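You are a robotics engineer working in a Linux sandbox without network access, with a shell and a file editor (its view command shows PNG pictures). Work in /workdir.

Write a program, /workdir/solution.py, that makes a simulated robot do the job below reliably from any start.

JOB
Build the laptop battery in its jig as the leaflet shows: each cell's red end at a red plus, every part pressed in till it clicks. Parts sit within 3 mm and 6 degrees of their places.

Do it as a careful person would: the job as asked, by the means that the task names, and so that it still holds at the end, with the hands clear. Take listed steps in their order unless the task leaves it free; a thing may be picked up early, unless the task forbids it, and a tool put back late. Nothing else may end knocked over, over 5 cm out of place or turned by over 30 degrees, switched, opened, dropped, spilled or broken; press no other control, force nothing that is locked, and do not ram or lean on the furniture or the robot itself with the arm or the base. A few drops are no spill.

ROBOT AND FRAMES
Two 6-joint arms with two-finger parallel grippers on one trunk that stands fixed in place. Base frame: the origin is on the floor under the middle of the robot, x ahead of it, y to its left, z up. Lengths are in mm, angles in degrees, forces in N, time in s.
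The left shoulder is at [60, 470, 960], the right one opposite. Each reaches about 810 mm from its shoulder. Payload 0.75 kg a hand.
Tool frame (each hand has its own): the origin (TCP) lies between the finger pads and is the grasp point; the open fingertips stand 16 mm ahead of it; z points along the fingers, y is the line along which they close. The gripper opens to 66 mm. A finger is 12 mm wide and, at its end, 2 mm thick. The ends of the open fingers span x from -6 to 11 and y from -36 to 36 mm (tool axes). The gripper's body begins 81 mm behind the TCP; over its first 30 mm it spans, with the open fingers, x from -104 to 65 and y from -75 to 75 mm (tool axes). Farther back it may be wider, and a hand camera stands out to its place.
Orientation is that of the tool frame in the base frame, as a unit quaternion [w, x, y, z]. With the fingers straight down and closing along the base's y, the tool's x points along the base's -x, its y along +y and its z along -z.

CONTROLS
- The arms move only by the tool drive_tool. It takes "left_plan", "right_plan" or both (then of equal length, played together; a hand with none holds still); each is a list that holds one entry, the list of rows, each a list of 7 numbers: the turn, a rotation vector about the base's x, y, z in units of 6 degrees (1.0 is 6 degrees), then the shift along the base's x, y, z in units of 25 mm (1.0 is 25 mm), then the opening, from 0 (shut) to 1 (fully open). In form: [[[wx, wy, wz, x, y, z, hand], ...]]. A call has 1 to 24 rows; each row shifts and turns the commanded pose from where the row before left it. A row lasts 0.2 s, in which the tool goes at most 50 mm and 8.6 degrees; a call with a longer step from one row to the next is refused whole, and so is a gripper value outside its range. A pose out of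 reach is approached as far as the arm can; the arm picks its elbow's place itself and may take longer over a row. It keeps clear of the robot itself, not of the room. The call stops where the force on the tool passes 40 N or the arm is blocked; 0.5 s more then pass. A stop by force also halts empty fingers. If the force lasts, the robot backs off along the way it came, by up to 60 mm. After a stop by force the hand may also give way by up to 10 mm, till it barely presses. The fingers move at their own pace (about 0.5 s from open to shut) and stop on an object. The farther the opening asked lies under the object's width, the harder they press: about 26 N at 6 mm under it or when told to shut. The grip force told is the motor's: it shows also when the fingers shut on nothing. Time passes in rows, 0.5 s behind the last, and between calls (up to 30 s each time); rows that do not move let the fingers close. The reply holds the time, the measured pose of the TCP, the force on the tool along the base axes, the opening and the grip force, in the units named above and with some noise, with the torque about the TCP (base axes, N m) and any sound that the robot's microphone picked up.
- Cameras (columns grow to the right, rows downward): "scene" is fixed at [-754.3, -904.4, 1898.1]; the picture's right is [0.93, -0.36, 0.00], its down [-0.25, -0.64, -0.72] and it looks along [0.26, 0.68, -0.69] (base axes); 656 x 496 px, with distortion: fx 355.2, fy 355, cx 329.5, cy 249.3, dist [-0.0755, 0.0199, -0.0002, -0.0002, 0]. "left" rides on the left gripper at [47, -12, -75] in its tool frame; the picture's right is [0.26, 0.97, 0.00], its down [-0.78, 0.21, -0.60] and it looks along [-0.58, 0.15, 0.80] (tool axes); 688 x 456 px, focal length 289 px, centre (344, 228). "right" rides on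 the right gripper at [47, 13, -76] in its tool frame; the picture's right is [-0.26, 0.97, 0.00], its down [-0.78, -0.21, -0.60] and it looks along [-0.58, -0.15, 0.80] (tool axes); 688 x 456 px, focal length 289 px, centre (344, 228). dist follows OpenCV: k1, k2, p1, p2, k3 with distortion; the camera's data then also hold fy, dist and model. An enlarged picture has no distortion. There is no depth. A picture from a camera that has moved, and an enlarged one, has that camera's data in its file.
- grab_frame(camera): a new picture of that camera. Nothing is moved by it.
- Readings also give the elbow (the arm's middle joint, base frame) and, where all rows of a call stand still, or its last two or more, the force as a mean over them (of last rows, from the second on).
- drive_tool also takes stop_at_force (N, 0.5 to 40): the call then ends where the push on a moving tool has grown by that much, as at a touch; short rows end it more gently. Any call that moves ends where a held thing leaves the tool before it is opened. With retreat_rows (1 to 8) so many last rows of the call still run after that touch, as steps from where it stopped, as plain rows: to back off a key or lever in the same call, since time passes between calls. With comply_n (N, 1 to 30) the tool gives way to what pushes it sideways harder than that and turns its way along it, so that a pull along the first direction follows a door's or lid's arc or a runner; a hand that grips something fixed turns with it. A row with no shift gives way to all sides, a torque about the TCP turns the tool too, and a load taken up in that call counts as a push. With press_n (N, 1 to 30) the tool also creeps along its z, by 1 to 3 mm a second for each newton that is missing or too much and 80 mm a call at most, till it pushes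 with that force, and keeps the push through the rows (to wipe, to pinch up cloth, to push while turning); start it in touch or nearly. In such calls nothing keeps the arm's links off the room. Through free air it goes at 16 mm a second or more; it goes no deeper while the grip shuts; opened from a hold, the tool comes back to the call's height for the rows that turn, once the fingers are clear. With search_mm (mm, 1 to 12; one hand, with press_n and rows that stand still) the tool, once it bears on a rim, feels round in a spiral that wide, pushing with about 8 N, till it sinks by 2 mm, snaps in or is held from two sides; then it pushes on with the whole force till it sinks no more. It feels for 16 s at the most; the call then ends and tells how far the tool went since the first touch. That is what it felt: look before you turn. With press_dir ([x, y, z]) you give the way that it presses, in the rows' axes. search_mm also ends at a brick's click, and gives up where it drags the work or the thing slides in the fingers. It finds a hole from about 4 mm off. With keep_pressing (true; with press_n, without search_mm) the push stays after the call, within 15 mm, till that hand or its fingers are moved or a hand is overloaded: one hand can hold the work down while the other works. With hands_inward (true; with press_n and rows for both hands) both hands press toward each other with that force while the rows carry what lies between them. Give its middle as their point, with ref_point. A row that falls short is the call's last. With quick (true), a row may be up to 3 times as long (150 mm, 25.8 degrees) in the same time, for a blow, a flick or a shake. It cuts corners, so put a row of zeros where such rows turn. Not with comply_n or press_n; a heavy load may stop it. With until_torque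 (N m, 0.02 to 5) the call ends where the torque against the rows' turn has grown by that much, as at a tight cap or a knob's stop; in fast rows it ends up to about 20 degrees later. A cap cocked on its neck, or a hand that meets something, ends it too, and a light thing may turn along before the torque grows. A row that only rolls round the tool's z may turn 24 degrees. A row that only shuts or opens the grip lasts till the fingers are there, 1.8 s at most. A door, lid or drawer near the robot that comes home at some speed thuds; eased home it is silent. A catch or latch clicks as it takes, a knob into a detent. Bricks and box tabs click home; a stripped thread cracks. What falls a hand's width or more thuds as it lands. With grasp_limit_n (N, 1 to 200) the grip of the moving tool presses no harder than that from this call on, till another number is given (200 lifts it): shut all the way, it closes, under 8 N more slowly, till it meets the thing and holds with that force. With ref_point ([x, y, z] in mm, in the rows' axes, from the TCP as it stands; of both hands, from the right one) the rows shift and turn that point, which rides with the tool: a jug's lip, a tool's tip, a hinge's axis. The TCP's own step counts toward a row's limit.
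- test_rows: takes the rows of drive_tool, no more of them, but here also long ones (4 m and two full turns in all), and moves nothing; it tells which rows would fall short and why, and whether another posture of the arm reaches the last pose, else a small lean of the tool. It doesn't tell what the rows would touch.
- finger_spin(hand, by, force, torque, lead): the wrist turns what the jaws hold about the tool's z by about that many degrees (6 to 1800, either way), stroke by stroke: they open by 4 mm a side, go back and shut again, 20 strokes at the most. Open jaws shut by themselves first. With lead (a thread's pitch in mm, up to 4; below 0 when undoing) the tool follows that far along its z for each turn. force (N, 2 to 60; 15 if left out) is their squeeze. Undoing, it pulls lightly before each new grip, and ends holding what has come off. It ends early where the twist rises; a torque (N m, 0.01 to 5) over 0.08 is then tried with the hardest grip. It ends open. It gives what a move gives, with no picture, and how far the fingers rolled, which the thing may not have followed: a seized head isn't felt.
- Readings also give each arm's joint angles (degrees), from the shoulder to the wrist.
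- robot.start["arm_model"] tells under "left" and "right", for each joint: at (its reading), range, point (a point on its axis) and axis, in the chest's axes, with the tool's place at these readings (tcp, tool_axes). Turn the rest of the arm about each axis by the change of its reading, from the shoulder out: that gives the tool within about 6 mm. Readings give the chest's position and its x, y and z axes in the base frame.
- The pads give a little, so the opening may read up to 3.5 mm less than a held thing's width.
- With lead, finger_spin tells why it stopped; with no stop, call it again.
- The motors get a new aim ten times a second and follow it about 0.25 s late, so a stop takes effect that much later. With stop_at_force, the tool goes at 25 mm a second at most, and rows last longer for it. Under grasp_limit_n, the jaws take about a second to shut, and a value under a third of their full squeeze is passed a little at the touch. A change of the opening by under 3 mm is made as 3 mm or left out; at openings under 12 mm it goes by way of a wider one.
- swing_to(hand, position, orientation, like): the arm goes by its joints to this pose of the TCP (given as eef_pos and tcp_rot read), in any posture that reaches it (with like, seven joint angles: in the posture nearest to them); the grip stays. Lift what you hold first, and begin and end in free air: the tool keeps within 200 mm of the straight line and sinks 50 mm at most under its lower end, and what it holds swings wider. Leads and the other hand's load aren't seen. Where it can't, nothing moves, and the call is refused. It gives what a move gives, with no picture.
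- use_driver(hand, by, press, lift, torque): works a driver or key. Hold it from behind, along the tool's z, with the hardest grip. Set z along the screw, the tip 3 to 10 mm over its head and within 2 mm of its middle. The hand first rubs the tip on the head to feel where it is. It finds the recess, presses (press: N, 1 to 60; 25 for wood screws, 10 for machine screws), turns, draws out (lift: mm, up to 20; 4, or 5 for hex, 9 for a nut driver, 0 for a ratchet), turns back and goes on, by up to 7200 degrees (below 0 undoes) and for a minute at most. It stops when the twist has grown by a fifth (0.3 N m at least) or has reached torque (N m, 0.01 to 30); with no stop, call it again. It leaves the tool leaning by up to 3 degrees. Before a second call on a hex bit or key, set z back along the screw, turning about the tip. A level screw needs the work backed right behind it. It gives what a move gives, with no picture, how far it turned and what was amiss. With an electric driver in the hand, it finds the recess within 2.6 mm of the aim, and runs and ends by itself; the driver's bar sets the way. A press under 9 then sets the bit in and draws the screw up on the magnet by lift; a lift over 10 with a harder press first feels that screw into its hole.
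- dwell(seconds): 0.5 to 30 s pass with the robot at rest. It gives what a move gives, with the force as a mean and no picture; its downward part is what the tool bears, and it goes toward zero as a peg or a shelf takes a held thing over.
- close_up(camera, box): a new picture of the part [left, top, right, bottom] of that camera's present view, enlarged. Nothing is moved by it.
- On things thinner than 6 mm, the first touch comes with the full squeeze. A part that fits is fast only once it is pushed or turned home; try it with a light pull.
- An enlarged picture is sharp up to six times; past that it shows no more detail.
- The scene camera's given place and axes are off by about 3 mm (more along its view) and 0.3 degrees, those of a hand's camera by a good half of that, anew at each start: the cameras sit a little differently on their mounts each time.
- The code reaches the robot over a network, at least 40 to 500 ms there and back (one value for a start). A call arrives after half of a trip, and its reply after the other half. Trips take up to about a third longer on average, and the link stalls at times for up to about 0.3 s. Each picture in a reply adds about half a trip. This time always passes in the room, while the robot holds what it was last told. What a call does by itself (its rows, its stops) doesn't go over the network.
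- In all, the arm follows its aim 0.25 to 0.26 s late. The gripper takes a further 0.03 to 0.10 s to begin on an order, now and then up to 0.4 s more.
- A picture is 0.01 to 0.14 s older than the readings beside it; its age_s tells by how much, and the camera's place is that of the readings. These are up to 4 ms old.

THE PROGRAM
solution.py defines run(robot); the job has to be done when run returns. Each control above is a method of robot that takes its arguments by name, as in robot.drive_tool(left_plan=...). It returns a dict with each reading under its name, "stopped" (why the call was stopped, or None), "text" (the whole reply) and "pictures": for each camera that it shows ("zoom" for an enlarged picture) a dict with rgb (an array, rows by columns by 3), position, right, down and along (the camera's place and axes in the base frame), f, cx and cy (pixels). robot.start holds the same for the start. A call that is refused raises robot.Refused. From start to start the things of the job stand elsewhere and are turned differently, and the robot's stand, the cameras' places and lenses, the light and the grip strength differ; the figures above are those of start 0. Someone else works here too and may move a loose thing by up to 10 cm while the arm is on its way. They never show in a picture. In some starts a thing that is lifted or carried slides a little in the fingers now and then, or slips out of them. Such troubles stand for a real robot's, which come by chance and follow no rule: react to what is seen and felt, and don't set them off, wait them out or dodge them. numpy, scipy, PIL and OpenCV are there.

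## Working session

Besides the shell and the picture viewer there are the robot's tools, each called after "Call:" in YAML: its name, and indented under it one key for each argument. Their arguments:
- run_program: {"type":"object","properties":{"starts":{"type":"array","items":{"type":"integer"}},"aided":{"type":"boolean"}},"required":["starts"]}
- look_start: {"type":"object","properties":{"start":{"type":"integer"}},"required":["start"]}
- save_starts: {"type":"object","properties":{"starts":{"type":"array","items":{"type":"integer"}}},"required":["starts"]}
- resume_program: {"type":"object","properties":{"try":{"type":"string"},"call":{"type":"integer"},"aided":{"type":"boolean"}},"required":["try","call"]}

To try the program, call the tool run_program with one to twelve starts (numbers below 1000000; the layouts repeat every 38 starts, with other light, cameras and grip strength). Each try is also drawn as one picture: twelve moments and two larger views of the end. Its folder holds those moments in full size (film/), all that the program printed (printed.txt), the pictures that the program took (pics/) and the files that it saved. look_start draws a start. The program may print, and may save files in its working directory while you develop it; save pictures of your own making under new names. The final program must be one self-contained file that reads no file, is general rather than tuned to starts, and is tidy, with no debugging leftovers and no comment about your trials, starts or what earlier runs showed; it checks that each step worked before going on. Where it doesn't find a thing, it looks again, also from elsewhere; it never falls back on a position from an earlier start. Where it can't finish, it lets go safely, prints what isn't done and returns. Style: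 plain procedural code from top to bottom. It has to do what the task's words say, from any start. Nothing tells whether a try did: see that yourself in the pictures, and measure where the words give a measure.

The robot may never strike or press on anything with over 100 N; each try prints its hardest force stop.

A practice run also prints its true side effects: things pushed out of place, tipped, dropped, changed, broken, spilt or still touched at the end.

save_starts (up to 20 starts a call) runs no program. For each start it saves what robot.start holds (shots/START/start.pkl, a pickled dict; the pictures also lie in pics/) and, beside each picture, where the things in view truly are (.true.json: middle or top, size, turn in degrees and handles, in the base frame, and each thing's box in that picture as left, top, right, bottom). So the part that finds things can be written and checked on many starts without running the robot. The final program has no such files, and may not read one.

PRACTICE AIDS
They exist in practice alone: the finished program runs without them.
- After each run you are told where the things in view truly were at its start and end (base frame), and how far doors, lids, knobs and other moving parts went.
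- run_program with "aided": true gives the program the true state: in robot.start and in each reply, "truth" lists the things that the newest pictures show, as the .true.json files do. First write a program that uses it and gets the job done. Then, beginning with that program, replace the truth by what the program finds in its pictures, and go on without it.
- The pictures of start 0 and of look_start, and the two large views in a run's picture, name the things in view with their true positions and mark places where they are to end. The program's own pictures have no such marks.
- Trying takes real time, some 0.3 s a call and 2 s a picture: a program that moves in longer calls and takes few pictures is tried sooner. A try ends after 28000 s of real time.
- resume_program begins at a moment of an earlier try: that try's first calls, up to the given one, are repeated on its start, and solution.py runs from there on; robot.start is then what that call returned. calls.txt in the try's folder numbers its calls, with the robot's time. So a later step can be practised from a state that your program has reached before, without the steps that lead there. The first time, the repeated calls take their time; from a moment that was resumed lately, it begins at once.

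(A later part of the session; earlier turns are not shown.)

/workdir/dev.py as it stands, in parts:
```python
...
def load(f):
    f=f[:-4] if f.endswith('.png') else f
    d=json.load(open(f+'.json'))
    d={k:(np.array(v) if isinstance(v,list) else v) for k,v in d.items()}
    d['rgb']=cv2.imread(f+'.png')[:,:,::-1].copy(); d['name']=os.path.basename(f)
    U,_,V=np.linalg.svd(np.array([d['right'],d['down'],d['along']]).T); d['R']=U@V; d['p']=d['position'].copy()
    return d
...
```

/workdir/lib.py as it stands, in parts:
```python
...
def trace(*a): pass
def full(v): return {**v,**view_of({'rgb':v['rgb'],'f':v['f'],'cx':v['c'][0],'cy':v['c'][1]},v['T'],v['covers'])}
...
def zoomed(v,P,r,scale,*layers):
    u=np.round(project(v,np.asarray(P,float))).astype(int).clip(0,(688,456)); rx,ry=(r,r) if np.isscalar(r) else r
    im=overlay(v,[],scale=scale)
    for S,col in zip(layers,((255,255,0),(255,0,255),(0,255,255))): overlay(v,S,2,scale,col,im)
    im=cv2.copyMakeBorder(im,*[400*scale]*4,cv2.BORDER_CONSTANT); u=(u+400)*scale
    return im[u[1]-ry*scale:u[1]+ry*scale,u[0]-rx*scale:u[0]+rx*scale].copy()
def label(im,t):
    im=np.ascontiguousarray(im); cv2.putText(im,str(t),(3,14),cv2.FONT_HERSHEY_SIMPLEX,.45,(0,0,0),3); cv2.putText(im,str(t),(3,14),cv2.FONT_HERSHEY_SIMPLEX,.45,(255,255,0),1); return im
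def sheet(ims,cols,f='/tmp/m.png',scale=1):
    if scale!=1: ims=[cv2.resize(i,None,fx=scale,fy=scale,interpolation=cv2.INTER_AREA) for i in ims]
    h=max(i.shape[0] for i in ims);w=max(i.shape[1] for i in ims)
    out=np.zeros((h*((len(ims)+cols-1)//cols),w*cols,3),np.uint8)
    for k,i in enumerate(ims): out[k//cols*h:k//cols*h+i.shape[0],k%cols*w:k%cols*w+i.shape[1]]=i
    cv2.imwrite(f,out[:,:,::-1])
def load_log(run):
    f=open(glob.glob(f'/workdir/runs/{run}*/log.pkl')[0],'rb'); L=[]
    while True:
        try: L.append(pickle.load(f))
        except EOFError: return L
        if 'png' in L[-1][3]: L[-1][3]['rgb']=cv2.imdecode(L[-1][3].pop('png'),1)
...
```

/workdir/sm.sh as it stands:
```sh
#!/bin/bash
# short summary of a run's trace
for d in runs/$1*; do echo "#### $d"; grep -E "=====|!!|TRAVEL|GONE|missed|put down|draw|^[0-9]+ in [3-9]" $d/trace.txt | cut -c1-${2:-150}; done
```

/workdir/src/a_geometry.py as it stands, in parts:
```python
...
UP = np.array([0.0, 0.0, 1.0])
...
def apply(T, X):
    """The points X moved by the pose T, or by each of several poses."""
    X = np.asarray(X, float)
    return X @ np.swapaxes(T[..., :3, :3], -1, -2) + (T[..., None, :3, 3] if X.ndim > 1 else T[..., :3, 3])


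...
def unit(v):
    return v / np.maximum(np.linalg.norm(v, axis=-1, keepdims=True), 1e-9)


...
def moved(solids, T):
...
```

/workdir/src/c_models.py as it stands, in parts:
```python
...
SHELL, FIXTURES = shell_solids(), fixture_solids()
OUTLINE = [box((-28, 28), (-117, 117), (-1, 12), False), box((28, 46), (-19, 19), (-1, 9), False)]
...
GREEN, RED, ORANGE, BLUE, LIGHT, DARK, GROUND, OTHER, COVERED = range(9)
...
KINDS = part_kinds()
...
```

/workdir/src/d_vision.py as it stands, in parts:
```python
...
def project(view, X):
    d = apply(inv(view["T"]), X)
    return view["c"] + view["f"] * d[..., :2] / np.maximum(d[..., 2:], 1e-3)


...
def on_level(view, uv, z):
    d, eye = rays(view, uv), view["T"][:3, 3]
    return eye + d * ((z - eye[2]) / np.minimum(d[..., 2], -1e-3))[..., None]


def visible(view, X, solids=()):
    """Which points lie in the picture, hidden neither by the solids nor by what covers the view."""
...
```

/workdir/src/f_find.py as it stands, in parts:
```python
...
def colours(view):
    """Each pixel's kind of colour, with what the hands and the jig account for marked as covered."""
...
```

```bash
cd /workdir && ./sm.sh 031 170 | grep -v "snap" | head -230
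```

```text
#### runs/031_start13
112 ========= controller [22.  0. 12.] cpu 27 t 287.9
118    GONE connector [ 134.72 -196.78    5.97] -0.5353954416137136
213 ========= connector [37.   0.  11.5] cpu 40 t 488.7
274 ========= plate [ -4.5 -35.5  12. ] cpu 48 t 578.8
304 in 3.712094630058374
316 ========= plate [-4.5 35.5 12. ] cpu 57 t 666.1
387 ========= cell [  6.5 -71.   12. ] cpu 70 t 792.7
446 ========= cell [ 6.5  0.  12. ] cpu 81 t 914.9
502 ========= cell [ 6.5 71.  12. ] cpu 94 t 1022.0
568 ========= cell [-15.5 -71.   12. ] cpu 105 t 1143.5
632 ========= cell [-15.5   0.   12. ] cpu 117 t 1268.5
695 ========= cell [-15.5  71.   12. ] cpu 126 t 1376.7
793 ========= lid [ 0.   0.  18.5] cpu 143 t 1581.3
#### runs/031_start17
62   !! [] stopped in row 5 (right hand): the held thing left the tool; the commanded pose is now the measured one right [ 133.79 -197.5    59.53] [-0.9 -1.2  0.3]
125 in 7.936178823053646
160 ========= controller [22.  0. 12.] cpu 42 t 351.4
230 ========= connector [37.   0.  11.5] cpu 54 t 490.7
279 ========= plate [ -4.5 -35.5  12. ] cpu 62 t 578.7
331 ========= plate [-4.5 35.5 12. ] cpu 70 t 674.1
391 ========= cell [  6.5 -71.   12. ] cpu 83 t 784.0
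419   !! [] stopped in row 6 (left hand): the held thing left the tool; the commanded pose is now the measured one left [ -0.36 192.17  36.27] [-0.21  0.69 -4.81]
473 ========= cell [ 6.5  0.  12. ] cpu 101 t 925.0
536 ========= cell [ 6.5 71.  12. ] cpu 112 t 1013.7
601 ========= cell [-15.5 -71.   12. ] cpu 125 t 1126.9
662 ========= cell [-15.5   0.   12. ] cpu 134 t 1235.5
721 ========= cell [-15.5  71.   12. ] cpu 144 t 1327.1
727    TRAVEL lack 3.1 room 15.6 [16.96 25.  ] left
775 ========= lid [ 0.   0.  18.5] cpu 150 t 1404.2
#### runs/031_start18
32    GONE connector [-224.35   34.56   -1.22] -0.03214365843973898
60    GONE connector [ -88.07 -289.09    6.91] -0.034344449501402884
126 ========= controller [22.  0. 12.] cpu 38 t 344.9
212 ========= connector [37.   0.  11.5] cpu 48 t 524.2
261 ========= plate [ -4.5 -35.5  12. ] cpu 55 t 623.0
275 draw [ -40.01 -223.8     9.28] [  0.34 -75.     0.  ] True
278 drawn [ -39.66 -300.8     9.28] [ -45.32 -288.39    1.26] [ -39.54 -293.87    8.13] [ 7.49  5.14 -3.64]
299 put down [ -70.6  -274.38   18.07] [ -70.55 -274.63   18.32]
371 ========= plate [-4.5 35.5 12. ] cpu 79 t 864.5
430 ========= cell [  6.5 -71.   12. ] cpu 91 t 993.3
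489 ========= cell [ 6.5  0.  12. ] cpu 103 t 1112.5
546 ========= cell [ 6.5 71.  12. ] cpu 114 t 1221.0
609 ========= cell [-15.5 -71.   12. ] cpu 123 t 1351.2
670 ========= cell [-15.5   0.   12. ] cpu 136 t 1477.1
740 ========= cell [-15.5  71.   12. ] cpu 153 t 1616.8
760 draw [180.95 111.81   6.47] [-68.7  30.1  -0. ] True
763 drawn [126.66 190.53   6.48] [127.58 141.13  15.74] [119.51 138.     8.77] [11.   -5.24 -1.12]
819 ========= lid [ 0.   0.  18.5] cpu 172 t 1787.5
#### runs/031_start19
120 ========= controller [22.  0. 12.] cpu 33 t 283.6
122    TRAVEL lack 1.0 room 18.2 [16.81 25.  ] right
215 ========= connector [37.   0.  11.5] cpu 44 t 454.9
259 ========= plate [ -4.5 -35.5  12. ] cpu 50 t 524.6
319 ========= plate [-4.5 35.5 12. ] cpu 64 t 644.6
375 ========= cell [  6.5 -71.   12. ] cpu 77 t 748.4
445 ========= cell [ 6.5  0.  12. ] cpu 88 t 878.1
508 ========= cell [ 6.5 71.  12. ] cpu 100 t 981.9
568 ========= cell [-15.5 -71.   12. ] cpu 111 t 1089.9
626 ========= cell [-15.5   0.   12. ] cpu 122 t 1208.6
687 ========= cell [-15.5  71.   12. ] cpu 132 t 1308.4
758 ========= lid [ 0.   0.  18.5] cpu 137 t 1421.5
#### runs/031_start38
50    GONE cell [-109.02  202.74    1.45] -0.18175492325124468
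113 in 7.303254811125895
142 ========= controller [22.  0. 12.] cpu 28 t 348.2
215 ========= connector [37.   0.  11.5] cpu 37 t 524.8
267 ========= plate [ -4.5 -35.5  12. ] cpu 45 t 655.0
285 draw [ -40.02 -222.87    8.83] [  0.37 -75.     0.  ] True
288 drawn [ -39.64 -299.87    8.83] [ -41.75 -291.45    1.73] [ -39.68 -291.87    6.83] [ 7.84  6.33 -4.86]
307 draw [ -47.71 -236.22   10.77] [-0.75 75.    0.  ] True
310 drawn [ -45.21 -170.12   10.59] [ -75.39 -128.28    5.26] [ -48.25 -167.15    9.63] [ -9.39 -12.44   2.2 ]
381 ========= plate [-4.5 35.5 12. ] cpu 109 t 939.9
446 ========= cell [  6.5 -71.   12. ] cpu 121 t 1079.1
518 ========= cell [ 6.5  0.  12. ] cpu 132 t 1231.7
580 ========= cell [ 6.5 71.  12. ] cpu 139 t 1350.2
627 ========= cell [-15.5 -71.   12. ] cpu 151 t 1461.7
708 ========= cell [-15.5   0.   12. ] cpu 170 t 1641.8
770 ========= cell [-15.5  71.   12. ] cpu 181 t 1766.5
816 in 6.687980481105825
850 ========= lid [ 0.   0.  18.5] cpu 188 t 1929.9
#### runs/031_start41
139 ========= controller [22.  0. 12.] cpu 30 t 324.5
225 ========= connector [37.   0.  11.5] cpu 43 t 504.2
266 ========= plate [ -4.5 -35.5  12. ] cpu 49 t 566.5
303 ========= plate [-4.5 35.5 12. ] cpu 56 t 625.8
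369 ========= cell [  6.5 -71.   12. ] cpu 64 t 751.1
423 ========= cell [ 6.5  0.  12. ] cpu 76 t 866.6
485 ========= cell [ 6.5 71.  12. ] cpu 87 t 992.2
543 ========= cell [-15.5 -71.   12. ] cpu 96 t 1117.8
603 ========= cell [-15.5   0.   12. ] cpu 108 t 1241.9
670 ========= cell [-15.5  71.   12. ] cpu 117 t 1369.5
720 ========= lid [ 0.   0.  18.5] cpu 124 t 1455.6
#### runs/031_start45
114 in 6.785703151827121
134 in 7.685200135772064
145 in 7.484490061908753
165 in 6.028316450906504
168 put down [-69.66  39.74  28.28] [-70.    40.59  26.37]
202 in 7.616862973361095
245 ========= controller [22.  0. 12.] cpu 60 t 468.0
318 ========= connector [37.   0.  11.5] cpu 72 t 621.1
370 ========= plate [ -4.5 -35.5  12. ] cpu 79 t 712.6
411 ========= plate [-4.5 35.5 12. ] cpu 87 t 795.4
469 ========= cell [  6.5 -71.   12. ] cpu 98 t 903.5
533 ========= cell [ 6.5  0.  12. ] cpu 110 t 1016.2
592 ========= cell [ 6.5 71.  12. ] cpu 122 t 1102.2
645 ========= cell [-15.5 -71.   12. ] cpu 131 t 1205.2
700 ========= cell [-15.5   0.   12. ] cpu 144 t 1304.7
749 ========= cell [-15.5  71.   12. ] cpu 157 t 1387.6
799 ========= lid [ 0.   0.  18.5] cpu 163 t 1461.1
#### runs/031_start46
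95 in 7.813717634466047
118 ========= controller [22.  0. 12.] cpu 33 t 249.6
197 ========= connector [37.   0.  11.5] cpu 45 t 401.3
246 ========= plate [ -4.5 -35.5  12. ] cpu 53 t 491.8
289 ========= plate [-4.5 35.5 12. ] cpu 61 t 583.3
348 ========= cell [  6.5 -71.   12. ] cpu 73 t 701.4
402 ========= cell [ 6.5  0.  12. ] cpu 85 t 801.9
464 ========= cell [ 6.5 71.  12. ] cpu 97 t 907.4
522 ========= cell [-15.5 -71.   12. ] cpu 109 t 1017.4
590 ========= cell [-15.5   0.   12. ] cpu 120 t 1138.2
650 ========= cell [-15.5  71.   12. ] cpu 130 t 1239.6
762 ========= lid [ 0.   0.  18.5] cpu 144 t 1472.4
#### runs/031_start47
152 ========= controller [22.  0. 12.] cpu 34 t 368.3
229 ========= connector [37.   0.  11.5] cpu 44 t 530.7
287 ========= plate [ -4.5 -35.5  12. ] cpu 52 t 633.0
333 ========= plate [-4.5 35.5 12. ] cpu 61 t 731.0
395 ========= cell [  6.5 -71.   12. ] cpu 73 t 850.2
456 ========= cell [ 6.5  0.  12. ] cpu 85 t 984.2
512 ========= cell [ 6.5 71.  12. ] cpu 97 t 1101.2
567 ========= cell [-15.5 -71.   12. ] cpu 108 t 1218.5
637 ========= cell [-15.5   0.   12. ] cpu 117 t 1366.0
695 ========= cell [-15.5  71.   12. ] cpu 130 t 1480.3
740 in 5.154156410185755
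771 ========= lid [ 0.   0.  18.5] cpu 138 t 1618.8
#### runs/031_start51
117 in 7.757509701912818
146 ========= controller [22.  0. 12.] cpu 34 t 361.4
153    TRAVEL lack 0.7 room 21.3 [23.53 24.22] right
205 in 3.5617615220086236
228 in 3.482360876787729
261 ========= connector [37.   0.  11.5] cpu 47 t 575.9
300 ========= plate [ -4.5 -35.5  12. ] cpu 55 t 650.2
347 ========= plate [-4.5 35.5 12. ] cpu 63 t 747.0
410 ========= cell [  6.5 -71.   12. ] cpu 75 t 868.2
473 ========= cell [ 6.5  0.  12. ] cpu 87 t 1000.9
535 ========= cell [ 6.5 71.  12. ] cpu 99 t 1119.0
598 ========= cell [-15.5 -71.   12. ] cpu 110 t 1242.9
657 ========= cell [-15.5   0.   12. ] cpu 119 t 1367.7
719 ========= cell [-15.5  71.   12. ] cpu 131 t 1484.4
812 ========= lid [ 0.   0.  18.5] cpu 147 t 1692.6
#### runs/031_start57
118 ========= controller [22.  0. 12.] cpu 38 t 340.4
180 in 4.837800966862001
192 ========= connector [37.   0.  11.5] cpu 48 t 520.9
233 ========= plate [ -4.5 -35.5  12. ] cpu 55 t 599.1
282 ========= plate [-4.5 35.5 12. ] cpu 65 t 714.6
343 ========= cell [  6.5 -71.   12. ] cpu 76 t 847.7
400 ========= cell [ 6.5  0.  12. ] cpu 88 t 989.6
468 ========= cell [ 6.5 71.  12. ] cpu 101 t 1131.8
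525 ========= cell [-15.5 -71.   12. ] cpu 111 t 1261.7
536    GONE cell [-32.99 376.6    1.58] -0.5123182867367645
536    GONE cell [-78.09 348.72   4.54] -0.48742561290384745
598 ========= cell [-15.5   0.   12. ] cpu 123 t 1433.9
659 ========= cell [-15.5  71.   12. ] cpu 137 t 1568.9
735 ========= lid [ 0.   0.  18.5] cpu 143 t 1719.4
#### runs/031_start8
119 ========= controller [22.  0. 12.] cpu 34 t 298.2
188 in 4.91321268236672
196 ========= connector [37.   0.  11.5] cpu 46 t 444.8
251 ========= plate [ -4.5 -35.5  12. ] cpu 54 t 542.7
302 ========= plate [-4.5 35.5 12. ] cpu 62 t 642.4
369 ========= cell [  6.5 -71.   12. ] cpu 74 t 769.8
439 ========= cell [ 6.5  0.  12. ] cpu 85 t 888.4
746 put down [-69.28  76.78  24.03] [-68.25  76.93  24.69]
837 put down [-57.37  59.42  24.84] [-57.86  60.61  24.38]
937 put down [-61.11  54.7   25.68] [-61.81  54.33  25.03]
990 in 9.332338250160827
1004 in 9.357210191339352
1018 in 9.399843998449633
1022 put down [-62.54  53.9   26.37] [-61.59  55.03  26.11]
1106 put down [-68.81  79.85  25.81] [-69.88  77.58  27.29]
1139 in 9.114216878632613
1159 in 8.144088479049348
1176 in 7.57302813159765
1240 in 9.160071966995943
1243 put down [-69.8   74.18  23.65] [-69.68  74.99  24.06]
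```

```bash
cd /workdir && awk '/=========/{n++} n>=6' runs/031_start8/trace.txt | grep -v -E "settle|  look |shell share" | cut -c1-200 | head -190
```

```text
439 ========= cell [ 6.5  0.  12. ] cpu 85 t 888.4
441    seen cell share 0.99 seen 93 sur 1.1 paint 0.80/1.00 [  0.03   0.   146.09 -97.98 173.9    7.83] true [-97, 174, 9] 56.0/0
444    seen cell share 0.94 seen 187 sur 0.2 paint 0.84/1.00 [ -0.09  -0.39 145.97 -97.47 173.64   8.47] true [-97, 174, 9] 56.0/0
444 off 183.4023194653627 False False 0
444 PLAN cell [-97.47 173.64   8.47] 1.4 l w18 tip[0, 0, -1] a[0.0, -0.0, -1.0]
447    pick share 0.87 seen 118 sur 0.1 paint 0.77/0.94 [-97.31 173.78   8.41] true [-97, 174, 9] 56.0/0
455    held first_grasp share 0.89 seen 130 sur 0.6 paint 0.62/0.88 w 17.1 d [-0.   -1.1   0.13] [-0.16  0.22  0.31] at [-97.99 173.25  38.02] true [-98, 173, 39] 56.0/0
455 PLAN cell [-97.99 173.25  38.02] 1.2 l w18 tip[0, -1, -2] a[-0.0, 0.0, -1.0]
458    held first_grasp share 0.90 seen 130 sur 0.1 paint 0.39/0.75 w 17.1 d [0.   0.05 0.19] [-0.11 -0.1  -0.02] at [ 3.87 73.73 44.95] true [4, 73, 46] -90.0/9
466      lower want [ 3.53 -2.35 13.98] is [ 3.62 -0.18  0.37  0.73 -1.38 14.07] F [ 10.3 -11.2  -4.4]
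467      lower want [ 0.  -0.5  3. ] is [ 0.14 -0.18 -0.02  0.05 -0.43  3.24] F [  9.4 -11.7  -5.3]
469    held grasp share 0.82 seen 131 sur 0.3 paint 0.31/0.72 w 17.1 d [ 0.   -0.07  0.17] [-0.04 -0.13 -0.08] at [ 6.13 70.67 14.81] true [7, 70, 16] -90.0/0
469 in 0.6360231581078493
474    seen cell share 0.92 seen 108 sur 0.6 paint 0.19/0.73 [ 0.06  0.    0.04  6.4  70.38 11.85] true [7, 70, 12] -90.0/0
476    seen cell share 0.97 seen 110 sur 0.4 paint 0.06/0.73 [-1.17  0.   -0.05  6.45 70.29 11.29] true [7, 70, 12] -90.0/0
476        spot cell [ 4.48 75.29  6.  ] share 0.96 seen 98 sur 0.1 paint -0.00/0.73 [ 6.32 72.34 15.36]
478    search [ -6.42 127.87 264.77] left 170 ['cell']
480    search [-48.03 132.2  272.33] left 142 ['cell']
482    search [ 17.16 175.98 266.45] left 124 ['cell']
484    search [ 15.26 227.76 271.82] left 118 ['cell']
486    search [ 16.77 284.21 270.15] left 111 ['cell']
488    search [-71.01 214.04 269.35] left 103 ['cell']
490    search [-62.06 262.81 274.5 ] left 96 ['cell']
492    search [-45.88 321.93 270.7 ] left 92 ['cell']
494    search [-34.87 369.32 270.02] left 88 ['cell']
496    search [-33.77 423.13 270.48] left 83 ['cell']
498    search [-87.61 423.17 262.74] left 77 ['cell']
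500    search [-108.92  472.51  268.23] left 75 ['cell']
502    search [ 27.19 488.55 263.41] left 72 ['cell']
504    search [107.04 446.26 258.8 ] left 64 ['cell']
510    search [113.37 -93.23 265.89] left 58 ['cell']
510        spot cell [ -5.38 -66.86   6.  ] share 1.00 seen 6 sur 0.1 paint 0.42/0.97 [ 6.23 -0.05 11.41]
512    search [ 86.87 -29.93 259.92] left 55 ['cell']
512        spot cell [-4.08  7.69  6.  ] share 1.00 seen 20 sur 0.0 paint 0.40/1.00 [ 7.35  0.65 11.39]
518    search [  7.09  63.71 178.42] left 50 ['cell']
523    search [ 145.71 -284.36  252.24] left 49 ['cell']
525    search [ 150.9  -293.57  270.89] left 45 ['cell']
527    search [ 221.66 -329.92  271.39] left 36 ['cell']
529    search [ 156.59 -320.84  264.65] left 33 ['cell']
531    search [ 174.85 -399.17  274.35] left 19 ['cell']
533    search [ 211.79 -509.21  265.71] left 9 ['cell']
535    search [ 130.48 -523.24  272.19] left 5 ['cell']
537    search [  74.01 -525.15  253.57] left 4 ['cell']
539    search [ -61.45 -524.04  252.13] left 1 ['cell']
542    search [ 213.72 -524.16  266.21] left 0 ['cell']
547    seen cell share 0.97 seen 96 sur 0.7 paint 0.43/1.00 [  1.05  -0.1   -9.91 123.34 276.83   7.83] true [123, 277, 9] -100.0/3
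549    seen cell share 0.93 seen 205 sur 0.8 paint 0.72/1.00 [ -1.15   0.1  -10.18 123.39 277.32   8.66] true [123, 277, 9] -100.0/3
549        spot cell [-49.01 346.25   6.  ] share 0.96 seen 49 sur 0.1 paint 0.55/0.50 [-41.45 355.94  10.58]
549 off 239.60213828959138 False False 0
549 PLAN cell [123.39 277.32   8.66] 1.4 l w18 tip[0, 0, -1] a[0.0, -0.0, -1.0]
552    pick share 0.90 seen 113 sur 2.1 paint 0.28/0.94 [123.47 276.59   8.39] true [123, 277, 9] -100.0/3
563    held first_grasp share 0.91 seen 127 sur 0.6 paint 0.37/0.88 w 17.1 d [-0.   -0.53  0.39] [0.11 0.18 0.36] at [123.33 275.58  36.48] true [123, 276, 38] -100.0/2
563 PLAN cell [123.33 275.58  36.48] 0.9 l w18 tip[0, 0, 0] a[-0.0, 0.0, -1.0]
565    held first_grasp share 0.76 seen 126 sur 0.4 paint 0.47/0.74 w 17.1 d [0.   0.13 0.04] [ 0.24 -0.23 -0.03] at [ 5.54 73.67 47.06] true [6, 73, 48] -90.0/8
573      lower want [ 3.53 -2.35 13.98] is [ 3.21 -0.24 -0.01  1.48 -2.4  18.88] F [ 8.8 -9.3 -0.8]
574      lower want [-0.  -0.5  2. ] is [-0.6  -0.57 -0.42  2.37 -2.4  17.12] F [ 3.7 -5.6  8.5]
576    held grasp share 0.87 seen 126 sur 0.3 paint 0.26/0.74 w 17.1 d [0.   0.08 0.09] [ 0.27 -0.12 -0.11] at [ 8.87 68.39 29.42] true [9, 68, 30] -90.0/2
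576 in 16.17341883139477
577 PLAN cell [ 8.22 69.41 45.56] 0.9 l w18 tip[0, 0, 0] a[0.0, -0.0, -1.0]
579    held first_grasp share 0.90 seen 125 sur 0.1 paint 0.38/0.71 w 17.1 d [0.   0.35 0.27] [-0.02 -0.   -0.05] at [ 6.07 72.87 45.44] true [7, 72, 46] -90.0/8
587      lower want [ 3.53 -2.35 13.98] is [ 3.27 -0.31  0.24  0.92 -2.29 18.72] F [  8.2 -10.1  -0.2]
588   !! ['heard: snap'] None left [ 9.15 67.97 28.42] [ 4.  -4.7  9.3]
588      lower want [ 0.  -0.5  2. ] is [-0.6  -0.69  0.2   2.36 -2.61 16.87] F [ 4.  -4.7  9.3]
594    seen cell share 0.51 seen 80 sur 8.0 paint -0.25/0.78 [-0.03  0.   -0.1   4.48 71.3  11.63] true [7, 70, 12] -90.0/2
596    search [ -5.98 126.81 265.54] left 170 ['cell']
598    search [-48.03 132.64 273.01] left 143 ['cell']
598        spot cell [21.71 66.8   6.  ] share 0.90 seen 164 sur 0.5 paint 0.56/0.97 [10.14 67.67 27.18]
600    search [ 16.59 175.32 266.51] left 124 ['cell']
600        spot cell [ 2.76 66.98  6.  ] share 0.88 seen 214 sur 0.1 paint 0.50/0.97 [ 9.19 68.52 30.1 ]
600        spot cell [14.27 61.51  6.  ] share 0.87 seen 255 sur 0.1 paint 0.53/0.97 [ 9.47 68.87 31.16]
602    search [ 12.41  39.12 210.3 ] left 119 ['cell']
602        spot cell [ 8.52 81.69  6.  ] share 0.85 seen 209 sur 0.0 paint 0.54/0.95 [ 8.42 68.67 30.36]
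604    search [110.24 229.8  273.98] left 114 ['cell']
604        spot cell [ 5.96 59.97  6.  ] share 0.90 seen 175 sur 0.0 paint 0.65/0.94 [ 8.22 68.52 29.98]
604        spot cell [-7.93 54.42  6.  ] share 0.90 seen 172 sur 0.0 paint 0.65/0.94 [ 8.21 68.53 29.93]
606    search [ 44.9  284.17 267.72] left 106 ['cell']
606        spot cell [ 6.5  46.66  6.  ] share 0.90 seen 175 sur 0.0 paint 0.64/1.00 [ 8.22 68.52 30.08]
608    search [-81.93 223.23 267.92] left 99 ['cell']
610    search [-75.76 282.92 269.61] left 97 ['cell']
610        spot cell [14.3 55.6  6. ] share 0.90 seen 225 sur 0.1 paint 0.45/1.00 [ 9.39 69.25 31.38]
612    search [-93.07 330.83 270.43] left 89 ['cell']
612        spot cell [16.23 50.55  6.  ] share 0.90 seen 227 sur 0.0 paint 0.41/0.97 [ 9.56 68.86 31.05]
614    search [-77.19 391.61 269.19] left 85 ['cell']
614        spot cell [15.46 45.55  6.  ] share 0.96 seen 57 sur 0.1 paint 0.47/0.97 [13.2  59.04 22.85]
616    search [-76.77 446.27 270.83] left 78 ['cell']
618    search [-92.18 468.85 269.91] left 73 ['cell']
618        spot cell [ 13.12 299.22   6.  ] share 0.88 seen 197 sur 2.1 paint 0.42/1.00 [  5.13 314.71  11.39]
620    search [ -8.23 313.7  190.19] left 73 ['cell']
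622    search [-108.09  471.05  270.9 ] left 72 ['cell']
624    search [111.8  410.54 248.94] left 71 ['cell']
626    search [119.45 432.76 267.58] left 61 ['cell']
626        spot cell [ 4.95 76.79  6.  ] share 0.97 seen 35 sur 0.1 paint 0.49/0.96 [-0.43 38.98 12.6 ]
628    search [-19.53  65.66 192.06] left 58 ['cell']
628        spot cell [ 3.77 78.08  6.  ] share 0.81 seen 172 sur 0.0 paint 0.34/0.96 [ 9.2  68.76 31.26]
628        spot cell [19.72 75.83  6.  ] share 0.80 seen 172 sur 0.0 paint 0.34/0.96 [ 9.22 68.76 31.27]
630    search [145.03 473.39 271.85] left 57 ['cell']
632    search [198.41 432.1  254.69] left 55 ['cell']
637    search [ 157.28 -203.62  242.01] left 54 ['cell']
637        spot cell [ -6.73 109.99   6.  ] share 0.83 seen 128 sur 0.0 paint 0.40/0.82 [ 9.53 68.42 29.8 ]
639    search [ 175.82 -212.77  273.16] left 50 ['cell']
641    search [ 175.98 -155.87  254.39] left 42 ['cell']
643    search [ 164.4  -284.48  275.75] left 38 ['cell']
645    search [ 137.   -331.38  271.27] left 31 ['cell']
647    search [ 180.14 -393.39  274.3 ] left 27 ['cell']
649    search [  57.65 -411.83  263.66] left 21 ['cell']
651    search [  64.82 -486.05  268.35] left 16 ['cell']
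653    search [ -58.93 -447.46  261.69] left 6 ['cell']
655    search [ -68.51 -473.64  265.  ] left 4 ['cell']
657    search [ -96.76 -472.62  263.94] left 3 ['cell']
660    search [ 159.95 -511.19  254.55] left 2 ['cell']
662    search [ 177.36 -527.04  254.78] left 0 ['cell']
667    seen cell share 0.89 seen 97 sur 0.2 paint 0.49/0.83 [-3.23 -0.17 -0.15  9.87 67.98 27.97] true [10, 68, 30] -90.0/1
669    seen cell share 0.88 seen 192 sur 0.8 paint 0.61/0.92 [-1.89 -0.18 -0.25  9.51 68.65 29.28] true [10, 68, 30] -90.0/1
669        spot cell [ 3.9  69.55  6.  ] share 1.00 seen 16 sur 0.0 paint 0.72/0.83 [11.22 64.64 20.48]
669        spot cell [17.54 69.29  6.  ] share 1.00 seen 18 sur 0.0 paint 0.72/0.83 [11.19 64.83 20.68]
669        spot cell [15.49 80.42  6.  ] share 0.90 seen 125 sur 0.1 paint 0.64/0.92 [ 9.39 68.68 29.64]
669 off 18.71803709019689 False True 0
669 PLAN cell [ 9.51 68.65 29.28] 1.4 l w18 tip[0, 0, -1] a[0.0, -0.0, -1.0]
673    pick share 0.83 seen 116 sur 0.1 paint 0.21/0.72 [ 9.47 68.64 29.52] true [10, 68, 30] -90.0/1
687    held first_grasp share 0.85 seen 130 sur 0.3 paint 0.30/0.74 w 17.1 d [ 0.    1.01 -0.56] [-0.04 -0.   -0.19] at [ 8.7  69.04 57.05] true [9, 69, 58] -90.0/2
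687 PLAN cell [ 8.7  69.04 57.05] 1.2 l w18 tip[0, 0, -1] a[-0.0, -0.0, -1.0]
689    held first_grasp share 0.92 seen 128 sur 0.2 paint 0.35/0.71 w 17.1 d [-0.   0.9  0.1] [-0.06 -0.12 -0.01] at [ 6.75 72.89 46.03] true [7, 72, 47] -91.0/8
700      lower want [ 3.53 -2.35 13.98] is [ 3.52 -0.23 -0.05  0.94 -2.67 19.03] F [ 8.4 -9.1  0. ]
701      lower want [-0.  -0.5  2. ] is [-0.27 -0.41  0.03  1.51 -2.4  16.92] F [ 3.4 -4.2  7.7]
703    held grasp share 0.89 seen 127 sur 0.5 paint 0.26/0.71 w 17.1 d [0.   0.78 0.12] [-0.04 -0.12 -0.16] at [ 8.19 68.31 29.24] true [9, 68, 30] -90.0/1
703 in 15.74850393895503
704 PLAN cell [ 8.02 69.4  44.88] 1.2 l w18 tip[0, 0, -1] a[0.0, -0.0, -1.0]
706    held first_grasp share 0.93 seen 127 sur 0.2 paint 0.34/0.71 w 17.1 d [0.   0.02 0.06] [ 0.08  0.08 -0.31] at [ 6.74 72.79 46.92] true [7, 72, 48] -90.0/8
720      lower want [ 3.53 -1.65 13.98] is [ 3.54 -0.26  0.2   1.94 -2.26 19.04] F [ 8.9 -9.6 -0.2]
721      lower want [-0.   0.2  3. ] is [-0.61 -0.64 -0.16  2.73 -2.27 16.95] F [ 5.3 -5.7  7.8]
723    held grasp share 0.90 seen 129 sur 0.5 paint 0.26/0.71 w 17.1 d [-0.   -0.12 -0.01] [ 0.13 -0.   -0.43] at [ 9.39 68.43 29.27] true [10, 68, 30] -90.0/1
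723 in 15.157301599593717
724 PLAN cell [ 8.92 69.22 45.14] 1.2 l w18 tip[0, 0, -1] a[0.0, -0.0, -1.0]
726    held first_grasp share 0.80 seen 133 sur 0.3 paint 0.36/0.68 w 17.1 d [-0.    0.37 -0.15] [ 0.01  0.08 -0.36] at [ 5.9  72.88 46.71] true [6, 72, 48] -90.0/8
740      lower want [ 3.53 -3.05 13.98] is [ 3.72 -0.31 -0.25 -0.83 -2.94 19.72] F [ 8.1 -9.4  1.6]
741      lower want [-0.  -1.2  3. ] is [-0.18 -0.47 -0.14  0.04 -2.6  17.29] F [ 3.8 -4.9  8.4]
743    held grasp share 0.84 seen 129 sur 1.2 paint 0.28/0.68 w 17.1 d [0.   0.2  0.18] [ 0.08  0.14 -0.46] at [ 6.43 68.26 29.4 ] true [7, 68, 30] -90.0/1
743 in 14.88795644732635
746 put down [-69.28  76.78  24.03] [-68.25  76.93  24.69]
751    search [-116.9    85.9   265.46] left 170 ['cell']
751        spot cell [ 4.61 77.86  6.  ] share 0.83 seen 82 sur 1.6 paint 0.28/0.94 [ 5.9  15.86 14.93]
751        spot cell [17.64 77.35  6.  ] share 0.96 seen 74 sur 0.4 paint 0.28/0.94 [ 0.33 17.49 26.08]
751        spot cell [ 17.32 -73.13   6.  ] share 0.97 seen 33 sur 0.1 paint 0.24/0.83 [  8.22 -70.19  13.02]
753    search [-175.32   57.51  273.56] left 136 ['cell']
753        spot cell [ 6.23 78.76  6.  ] share 0.74 seen 117 sur 0.7 paint 0.30/0.95 [ 6.2  15.22 14.47]
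755    search [-201.    58.8  272.4] left 122 ['cell']
755        spot cell [ 7.48 78.92  6.  ] share 0.95 seen 133 sur 0.8 paint 0.36/0.95 [ 6.98  0.87 13.71]
755        spot cell [21.62 78.3   6.  ] share 0.67 seen 215 sur 2.0 paint 0.12/0.86 [-6.11 71.82 24.55]
757    search [-175.38  141.31  270.86] left 117 ['cell']
757        spot cell [ 7.43 72.33  6.  ] share 0.95 seen 201 sur 0.0 paint 0.38/0.88 [ 7.53 71.28 12.18]
757        spot cell [19.67 70.58  6.  ] share 0.94 seen 187 sur 7.6 paint 0.39/0.88 [ 6.11 71.64 14.03]
759    search [ -5.28  82.54 189.92] left 99 ['cell']
759        spot cell [12.02 74.7   6.  ] share 0.91 seen 217 sur 17.4 paint 0.43/0.90 [ 6.12 71.84 14.45]
761    seen cell share 1.00 seen 92 sur 1.7 paint 0.74/1.00 [ -0.2    0.1   30.   -71.02  80.79   7.63] true [-70, 80, 9] -60.0/3
763    seen cell share 0.92 seen 188 sur 0.2 paint 0.83/1.00 [ -0.35   0.06  29.99 -70.71  80.92   8.39] true [-70, 80, 9] -60.0/3
763 off 93.69303771823381 False False 0
763 PLAN cell [-70.71  80.92   8.39] 2.8 l w18 tip[0, -20, -1] a[0.0, -0.0, -1.0]
767    pick share 0.98 seen 89 sur 0.6 paint 0.55/0.83 [-70.44  80.96   8.69] true [-70, 80, 9] -60.0/3
778    held first_grasp share 1.00 seen 84 sur 0.2 paint 0.48/0.72 w 17.1 d [-0.   -1.12  0.15] [-0.12  0.08  0.56] at [-71.21  80.81  36.71] true [-71, 80, 38] -60.0/2
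778 PLAN cell [-71.21  80.81  36.71] 2.4 l w18 tip[0, -19, -1] a[-0.0, 0.0, -1.0]
780    held first_grasp share 0.98 seen 91 sur 0.4 paint 0.44/0.59 w 17.1 d [ 0.   0.7 -0. ] [ 0.26 -0.19 -0.48] at [ 9.68 72.09 50.38] true [10, 71, 50] -89.0/8
785      lower want [ 3.53 -3.05 13.98] is [ 3.64 -0.1   0.33  2.41 -1.99 20.2 ] F [  8.7 -10.9   1.5]
786      lower want [ 0.  -1.2  8. ] is [-0.21 -0.28 -0.04  3.15 -1.68 18.12] F [ 7.  -8.   4.7]
788    held grasp share 0.91 seen 92 sur 0.2 paint 0.33/0.56 w 17.1 d [0.   0.74 0.08] [ 0.22 -0.14 -0.57] at [ 9.76 69.06 30.37] true [10, 68, 30] -90.0/2
788 in 11.085450238943922
789 PLAN cell [ 9.49 70.04 42.06] 2.5 l w18 tip[0, -20, -1] a[0.0, -0.0, -1.0]
791    held first_grasp share 0.90 seen 104 sur 2.4 paint 0.51/0.58 w 17.1 d [-0.01  2.85 -0.89] [ 0.56 -0.54 -1.51] at [ 5.28 73.35 48.33] true [7, 72, 47] -90.0/8
802      lower want [ 3.53 -1.65 13.98] is [ 3.51 -0.36  0.25 -0.24 -1.27 20.46] F [  7.4 -10.8   0.1]
803      lower want [0.  0.2 8. ] is [-0.19 -0.22  0.02 -0.05 -0.93 18.76] F [ 6.6 -6.8  3.8]
805    held grasp share 0.80 seen 95 sur 4.9 paint 0.34/0.59 w 17.1 d [ 0.    2.94 -0.46] [ 0.4   0.02 -1.72] at [ 7.34 69.54 30.97] true [8, 68, 30] -91.0/1
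805    held grasp share 0.88 seen 104 sur 2.7 paint 0.41/0.58 w 17.1 d [0.05 4.8  0.24] [ 0.45  0.19 -2.39] at [ 7.5  69.63 31.64] true [8, 68, 30] -91.0/1
805 in 11.199307135243464
806 PLAN cell [ 7.35 70.08 43.12] 2.7 l w18 tip[0, -20, -2] a[0.0, -0.1, -1.0]
808    held first_grasp share 0.89 seen 106 sur 0.6 paint 0.42/0.59 w 17.1 d [0.04 1.18 0.62] [ 0.17  0.14 -0.71] at [ 6.06 72.96 46.71] true [7, 71, 45] -91.0/7
816      lower want [ 3.53 -2.35 13.98] is [ 3.89 -0.08  0.18 -0.41 -1.63 21.08] F [ 5.8 -7.8  2.9]
817      lower want [-0.  -0.5  8. ] is [-0.13 -0.22 -0.07  0.28 -1.34 19.03] F [ 4.2 -4.7  5.8]
819    held grasp share 1.00 seen 97 sur 1.2 paint 0.42/0.62 w 17.1 d [0.06 1.32 0.89] [ 0.11  0.38 -0.89] at [ 6.98 69.43 31.18] true [8, 68, 30] -90.0/1
819 in 11.331667390993688
820 PLAN cell [ 6.57 70.04 42.75] 2.9 l w18 tip[0, -21, -2] a[0.0, -0.1, -1.0]
822    held first_grasp share 0.92 seen 106 sur 0.2 paint 0.42/0.58 w 17.1 d [-0.02  0.86 -0.15] [ 0.15 -0.11 -0.51] at [ 5.95 73.73 46.64] true [7, 72, 45] -90.0/7
830      lower want [ 3.53 -2.35 13.98] is [ 3.71  0.02  0.15  0.29 -1.3  21.27] F [ 7.1 -8.1  2.4]
831      lower want [ 0.  -0.5  7. ] is [-0.04 -0.37  0.07  0.98 -1.16 19.32] F [ 4.7 -4.2  6.7]
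833    held grasp share 0.94 seen 106 sur 0.5 paint 0.42/0.58 w 17.1 d [-0.    0.98  0.05] [ 0.1  -0.05 -0.65] at [ 7.4  69.51 31.27] true [8, 68, 30] -90.0/1
833 in 12.462784217151794
837 put down [-57.37  59.42  24.84] [-57.86  60.61  24.38]
842    seen cell share 0.85 seen 108 sur 0.9 paint 0.75/1.00 [  2.15   8.05 148.71 -70.98  38.84  12.55] true [-69, 40, 9] 59.0/0
844    seen cell share 0.89 seen 214 sur 7.9 paint 0.73/1.00 [ -0.06   0.05 148.98 -70.35  39.79   8.92] true [-69, 40, 9] 59.0/0
844 off 130.97007520118737 False False 0
844 PLAN cell [-70.35  39.79   8.92] 2.8 l w18 tip[0, -20, -1] a[0.0, -0.0, -1.0]
848    pick share 0.99 seen 115 sur 0.8 paint 0.50/1.00 [-70.27  39.72   8.62] true [-69, 40, 9] 59.0/0
```

```bash
cd /workdir && cat lib.py && ls runs/031_start8 | head
```

```text
"""development helpers: loads the sources and adds drawing"""
import glob,pickle,sys,time,json,os
for _f in sorted(glob.glob('/workdir/src/*.py')): exec(compile(open(_f).read(),_f,'exec'))
np.set_printoptions(suppress=True,precision=2,linewidth=200)
def trace(*a): pass
def full(v): return {**v,**view_of({'rgb':v['rgb'],'f':v['f'],'cx':v['c'][0],'cy':v['c'][1]},v['T'],v['covers'])}
def overlay(v,S,step=3,scale=1,col=(255,255,0),im=None):
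    if im is None: im=cv2.resize(v['rgb'],None,fx=scale,fy=scale,interpolation=cv2.INTER_CUBIC)
    if S:
        X=edge_points(S,v,step)[0]
        for u in (project(v,X)+.5)*scale-.5: im[int(round(u[1])),int(round(u[0]))]=col
    return im
def crop(v,P,r,scale=3,size=None):
    u=np.round(project(v,np.asarray(P,float))).astype(int); rx,ry=(r,r) if np.isscalar(r) else r
    im=cv2.copyMakeBorder(v['rgb'],400,400,400,400,cv2.BORDER_CONSTANT); u=u.clip(-100,(788,556))
    return im[400+u[1]-ry:400+u[1]+ry,400+u[0]-rx:400+u[0]+rx]
def zoomed(v,P,r,scale,*layers):
    u=np.round(project(v,np.asarray(P,float))).astype(int).clip(0,(688,456)); rx,ry=(r,r) if np.isscalar(r) else r
    im=overlay(v,[],scale=scale)
    for S,col in zip(layers,((255,255,0),(255,0,255),(0,255,255))): overlay(v,S,2,scale,col,im)
    im=cv2.copyMakeBorder(im,*[400*scale]*4,cv2.BORDER_CONSTANT); u=(u+400)*scale
    return im[u[1]-ry*scale:u[1]+ry*scale,u[0]-rx*scale:u[0]+rx*scale].copy()
def label(im,t):
    im=np.ascontiguousarray(im); cv2.putText(im,str(t),(3,14),cv2.FONT_HERSHEY_SIMPLEX,.45,(0,0,0),3); cv2.putText(im,str(t),(3,14),cv2.FONT_HERSHEY_SIMPLEX,.45,(255,255,0),1); return im
def sheet(ims,cols,f='/tmp/m.png',scale=1):
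    if scale!=1: ims=[cv2.resize(i,None,fx=scale,fy=scale,interpolation=cv2.INTER_AREA) for i in ims]
    h=max(i.shape[0] for i in ims);w=max(i.shape[1] for i in ims)
    out=np.zeros((h*((len(ims)+cols-1)//cols),w*cols,3),np.uint8)
    for k,i in enumerate(ims): out[k//cols*h:k//cols*h+i.shape[0],k%cols*w:k%cols*w+i.shape[1]]=i
    cv2.imwrite(f,out[:,:,::-1])
def load_log(run):
    f=open(glob.glob(f'/workdir/runs/{run}*/log.pkl')[0],'rb'); L=[]
    while True:
        try: L.append(pickle.load(f))
        except EOFError: return L
        if 'png' in L[-1][3]: L[-1][3]['rgb']=cv2.imdecode(L[-1][3].pop('png'),1)
def show_log(run,pick,r=(150,110),scale=1,cols=4,draw=True):
    ims=[]
    for tag,n,h,v in load_log(run):
        if pick(tag,n,v):
            S=moved(KINDS[v['kind']]['solids'],v['P']) if draw and 'P' in v else []
            ims.append(label(zoomed(v,v['P'][:3,3],r,scale,S) if r and 'P' in v else overlay(v,S,scale=scale),f"{n} {tag} {h} {v.get('kind','')}"))
    sheet(ims,cols)
calls.txt
film
film.png
log.pkl
pics
printed.txt
solution.py
trace.txt
```

```bash
cd /workdir && export OMP_NUM_THREADS=1 OPENBLAS_NUM_THREADS=1 && cat > t25.py <<'EOF'
from lib import *
PAL=np.array([(0,200,0),(255,0,0),(255,150,0),(0,0,255),(255,255,255),(60,60,60),(0,120,120),(255,0,255),(0,0,0)],np.uint8)
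def both(run,ns,r=(110,70),scale=2,cols=4,P=None):
    ims=[]
    for tag,n,h,v in load_log(run):
        if n in ns:
            p=v['P'][:3,3] if P is None else P
            w=full(v); c=PAL[colours(w)[1:-1,1:-1]]
            ims+=[label(zoomed(v,p,r,scale),f'{n} {tag} {h}'),zoomed({**v,'rgb':c},p,r,scale)]
    sheet(ims,cols)
if __name__=='__main__': both(sys.argv[1],[int(a) for a in sys.argv[2:]])
EOF
python t25.py 031_start8 444 458 474 476 594 552
```

```text
(no output)
```

View /tmp/m.png

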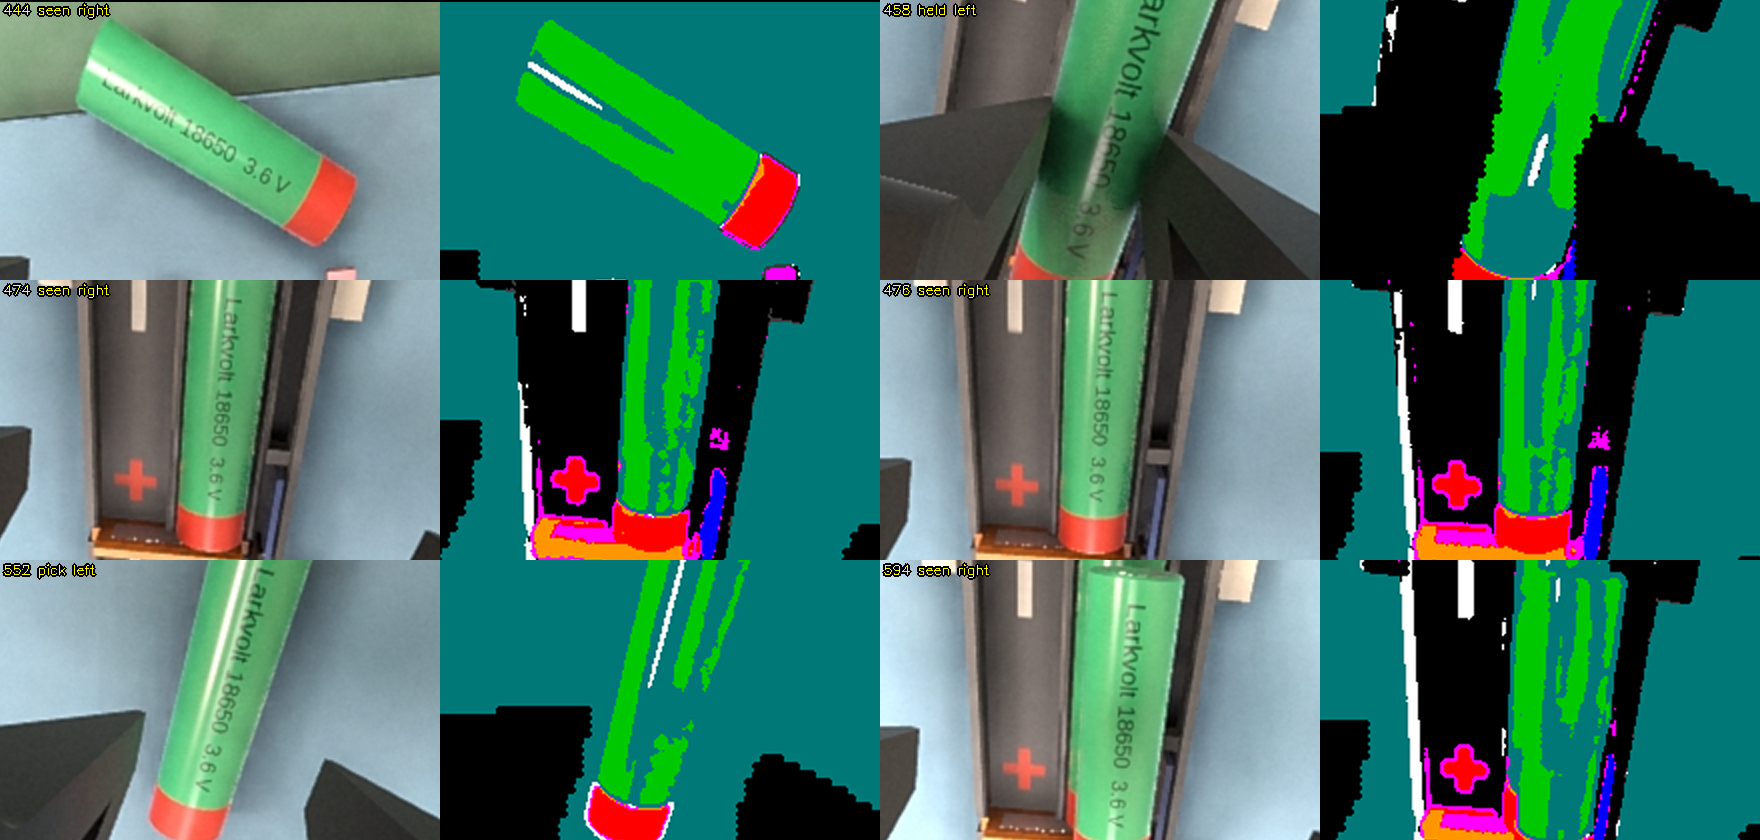

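```bash
cd /workdir && export OMP_NUM_THREADS=1 OPENBLAS_NUM_THREADS=1 && cat plot.py && cat > t26.py <<'EOF'
"""collect colour samples from logged views"""
from lib import *
import re
out={}
for d in sorted(glob.glob('runs/03[01]_*')):
    run=d.split('/')[1]; S=[]
    good={}
    for l in open(d+'/trace.txt'):
        m=re.match(r'(\d+)\s+(seen \w+|pick|held \w+|offer) share ([\d.]+) seen (\d+) sur \S+ paint (\S+)/',l)
        if m and int(m.group(1)) not in good: good[int(m.group(1))]=(float(m.group(3)),int(m.group(4)),float(m.group(5)))
    f=open(d+'/log.pkl','rb')
    while True:
        try: tag,n,h,v=pickle.load(f)
        except EOFError: break
        if 'P' not in v or n not in good or good[n][0]<0.8 or good[n][1]<40: continue
        v['rgb']=cv2.imdecode(v.pop('png'),1); w=full(v); col=w['tone']**2-4
        paint=KINDS[v['kind']]['paint']; paint=paint[paint[:,6]!=GROUND]
        X=apply(v['P'],paint[:,:3]); N=paint[:,3:6]@v['P'][:3,:3].T
        ok=((N*unit(w['T'][:3,3]-X)).sum(1)>0.45)&visible(w,X,SHELL+FIXTURES)
        uv=np.round(project(w,X[ok])).astype(int)
        k=list(KINDS).index(v['kind'])
        for c,p in zip(paint[ok,6],col[uv[:,1],uv[:,0]]): S.append((n,h=='left',k,c,*p))
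        # ground
        g=np.stack(np.meshgrid(np.arange(20,680,40),np.arange(20,450,40)),-1).reshape(-1,2)
        Y=on_level(w,g,0); vis=visible(w,Y+UP*.5,OUTLINE+FIXTURES[1:]+moved(KINDS[v['kind']]['solids'],v['P']))
        onb=(np.abs(Y[:,0]-45)<140)&(np.abs(Y[:,1])<310); onm=((np.abs(Y[:,0]-45)>165)|(np.abs(Y[:,1])>335))&(Y[:,0]>-180)&(Y[:,0]<260)&(np.abs(Y[:,1])<480)
        for m_,c in((onb,20),(onm,21)):
            for p in col[g[m_&vis,1],g[m_&vis,0]][::2]: S.append((n,h=='left',-1,c,*p))
    out[run]=np.array(S,np.float32)
pickle.dump(out,open('colsamp.pkl','wb'))
EOF
time python t26.py
```

```text
import cv2,numpy as np
COL=[(200,0,0),(0,0,220),(0,150,0),(150,0,150),(0,150,200),(0,0,0)]
def panel(series,title='',w=560,h=170):
    im=np.full((h,w,3),255,np.uint8)
    S=[(np.arange(len(s)),np.asarray(s,float)) if np.ndim(s)==1 else (np.asarray(s[0],float),np.asarray(s[1],float)) for s in series]
    lo=min(np.nanmin(y) for x,y in S);hi=max(np.nanmax(y) for x,y in S)+1e-9;x0=min(x.min() for x,y in S);x1=max(x.max() for x,y in S)+1e-9
    if lo<0<hi: v=int(h-8-(0-lo)/(hi-lo)*(h-16));cv2.line(im,(40,v),(w,v),(200,200,200))
    for k,(x,y) in enumerate(S):
        P=np.c_[42+(x-x0)/(x1-x0)*(w-48),h-8-(y-lo)/(hi-lo)*(h-16)].astype(np.int32)
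        cv2.polylines(im,[P],False,COL[k%6],1,cv2.LINE_AA)
        for p in P: cv2.circle(im,tuple(int(v) for v in p),1,COL[k%6],-1)
    for t,p in (('%.2f'%hi,(0,12)),('%.2f'%lo,(0,h-4)),(title,(60,12))): cv2.putText(im,t,p,0,.38,(0,0,0),1,cv2.LINE_AA)
    cv2.rectangle(im,(0,0),(w-1,h-1),(150,150,150)); return im
def grid(P,cols,f='/tmp/m.png'):
    while len(P)%cols: P=P+[P[0]*0+255]
    cv2.imwrite(f,np.vstack([np.hstack(P[i:i+cols]) for i in range(0,len(P),cols)]))
real	0m37.165s
user	0m34.587s
sys	0m1.800s
```

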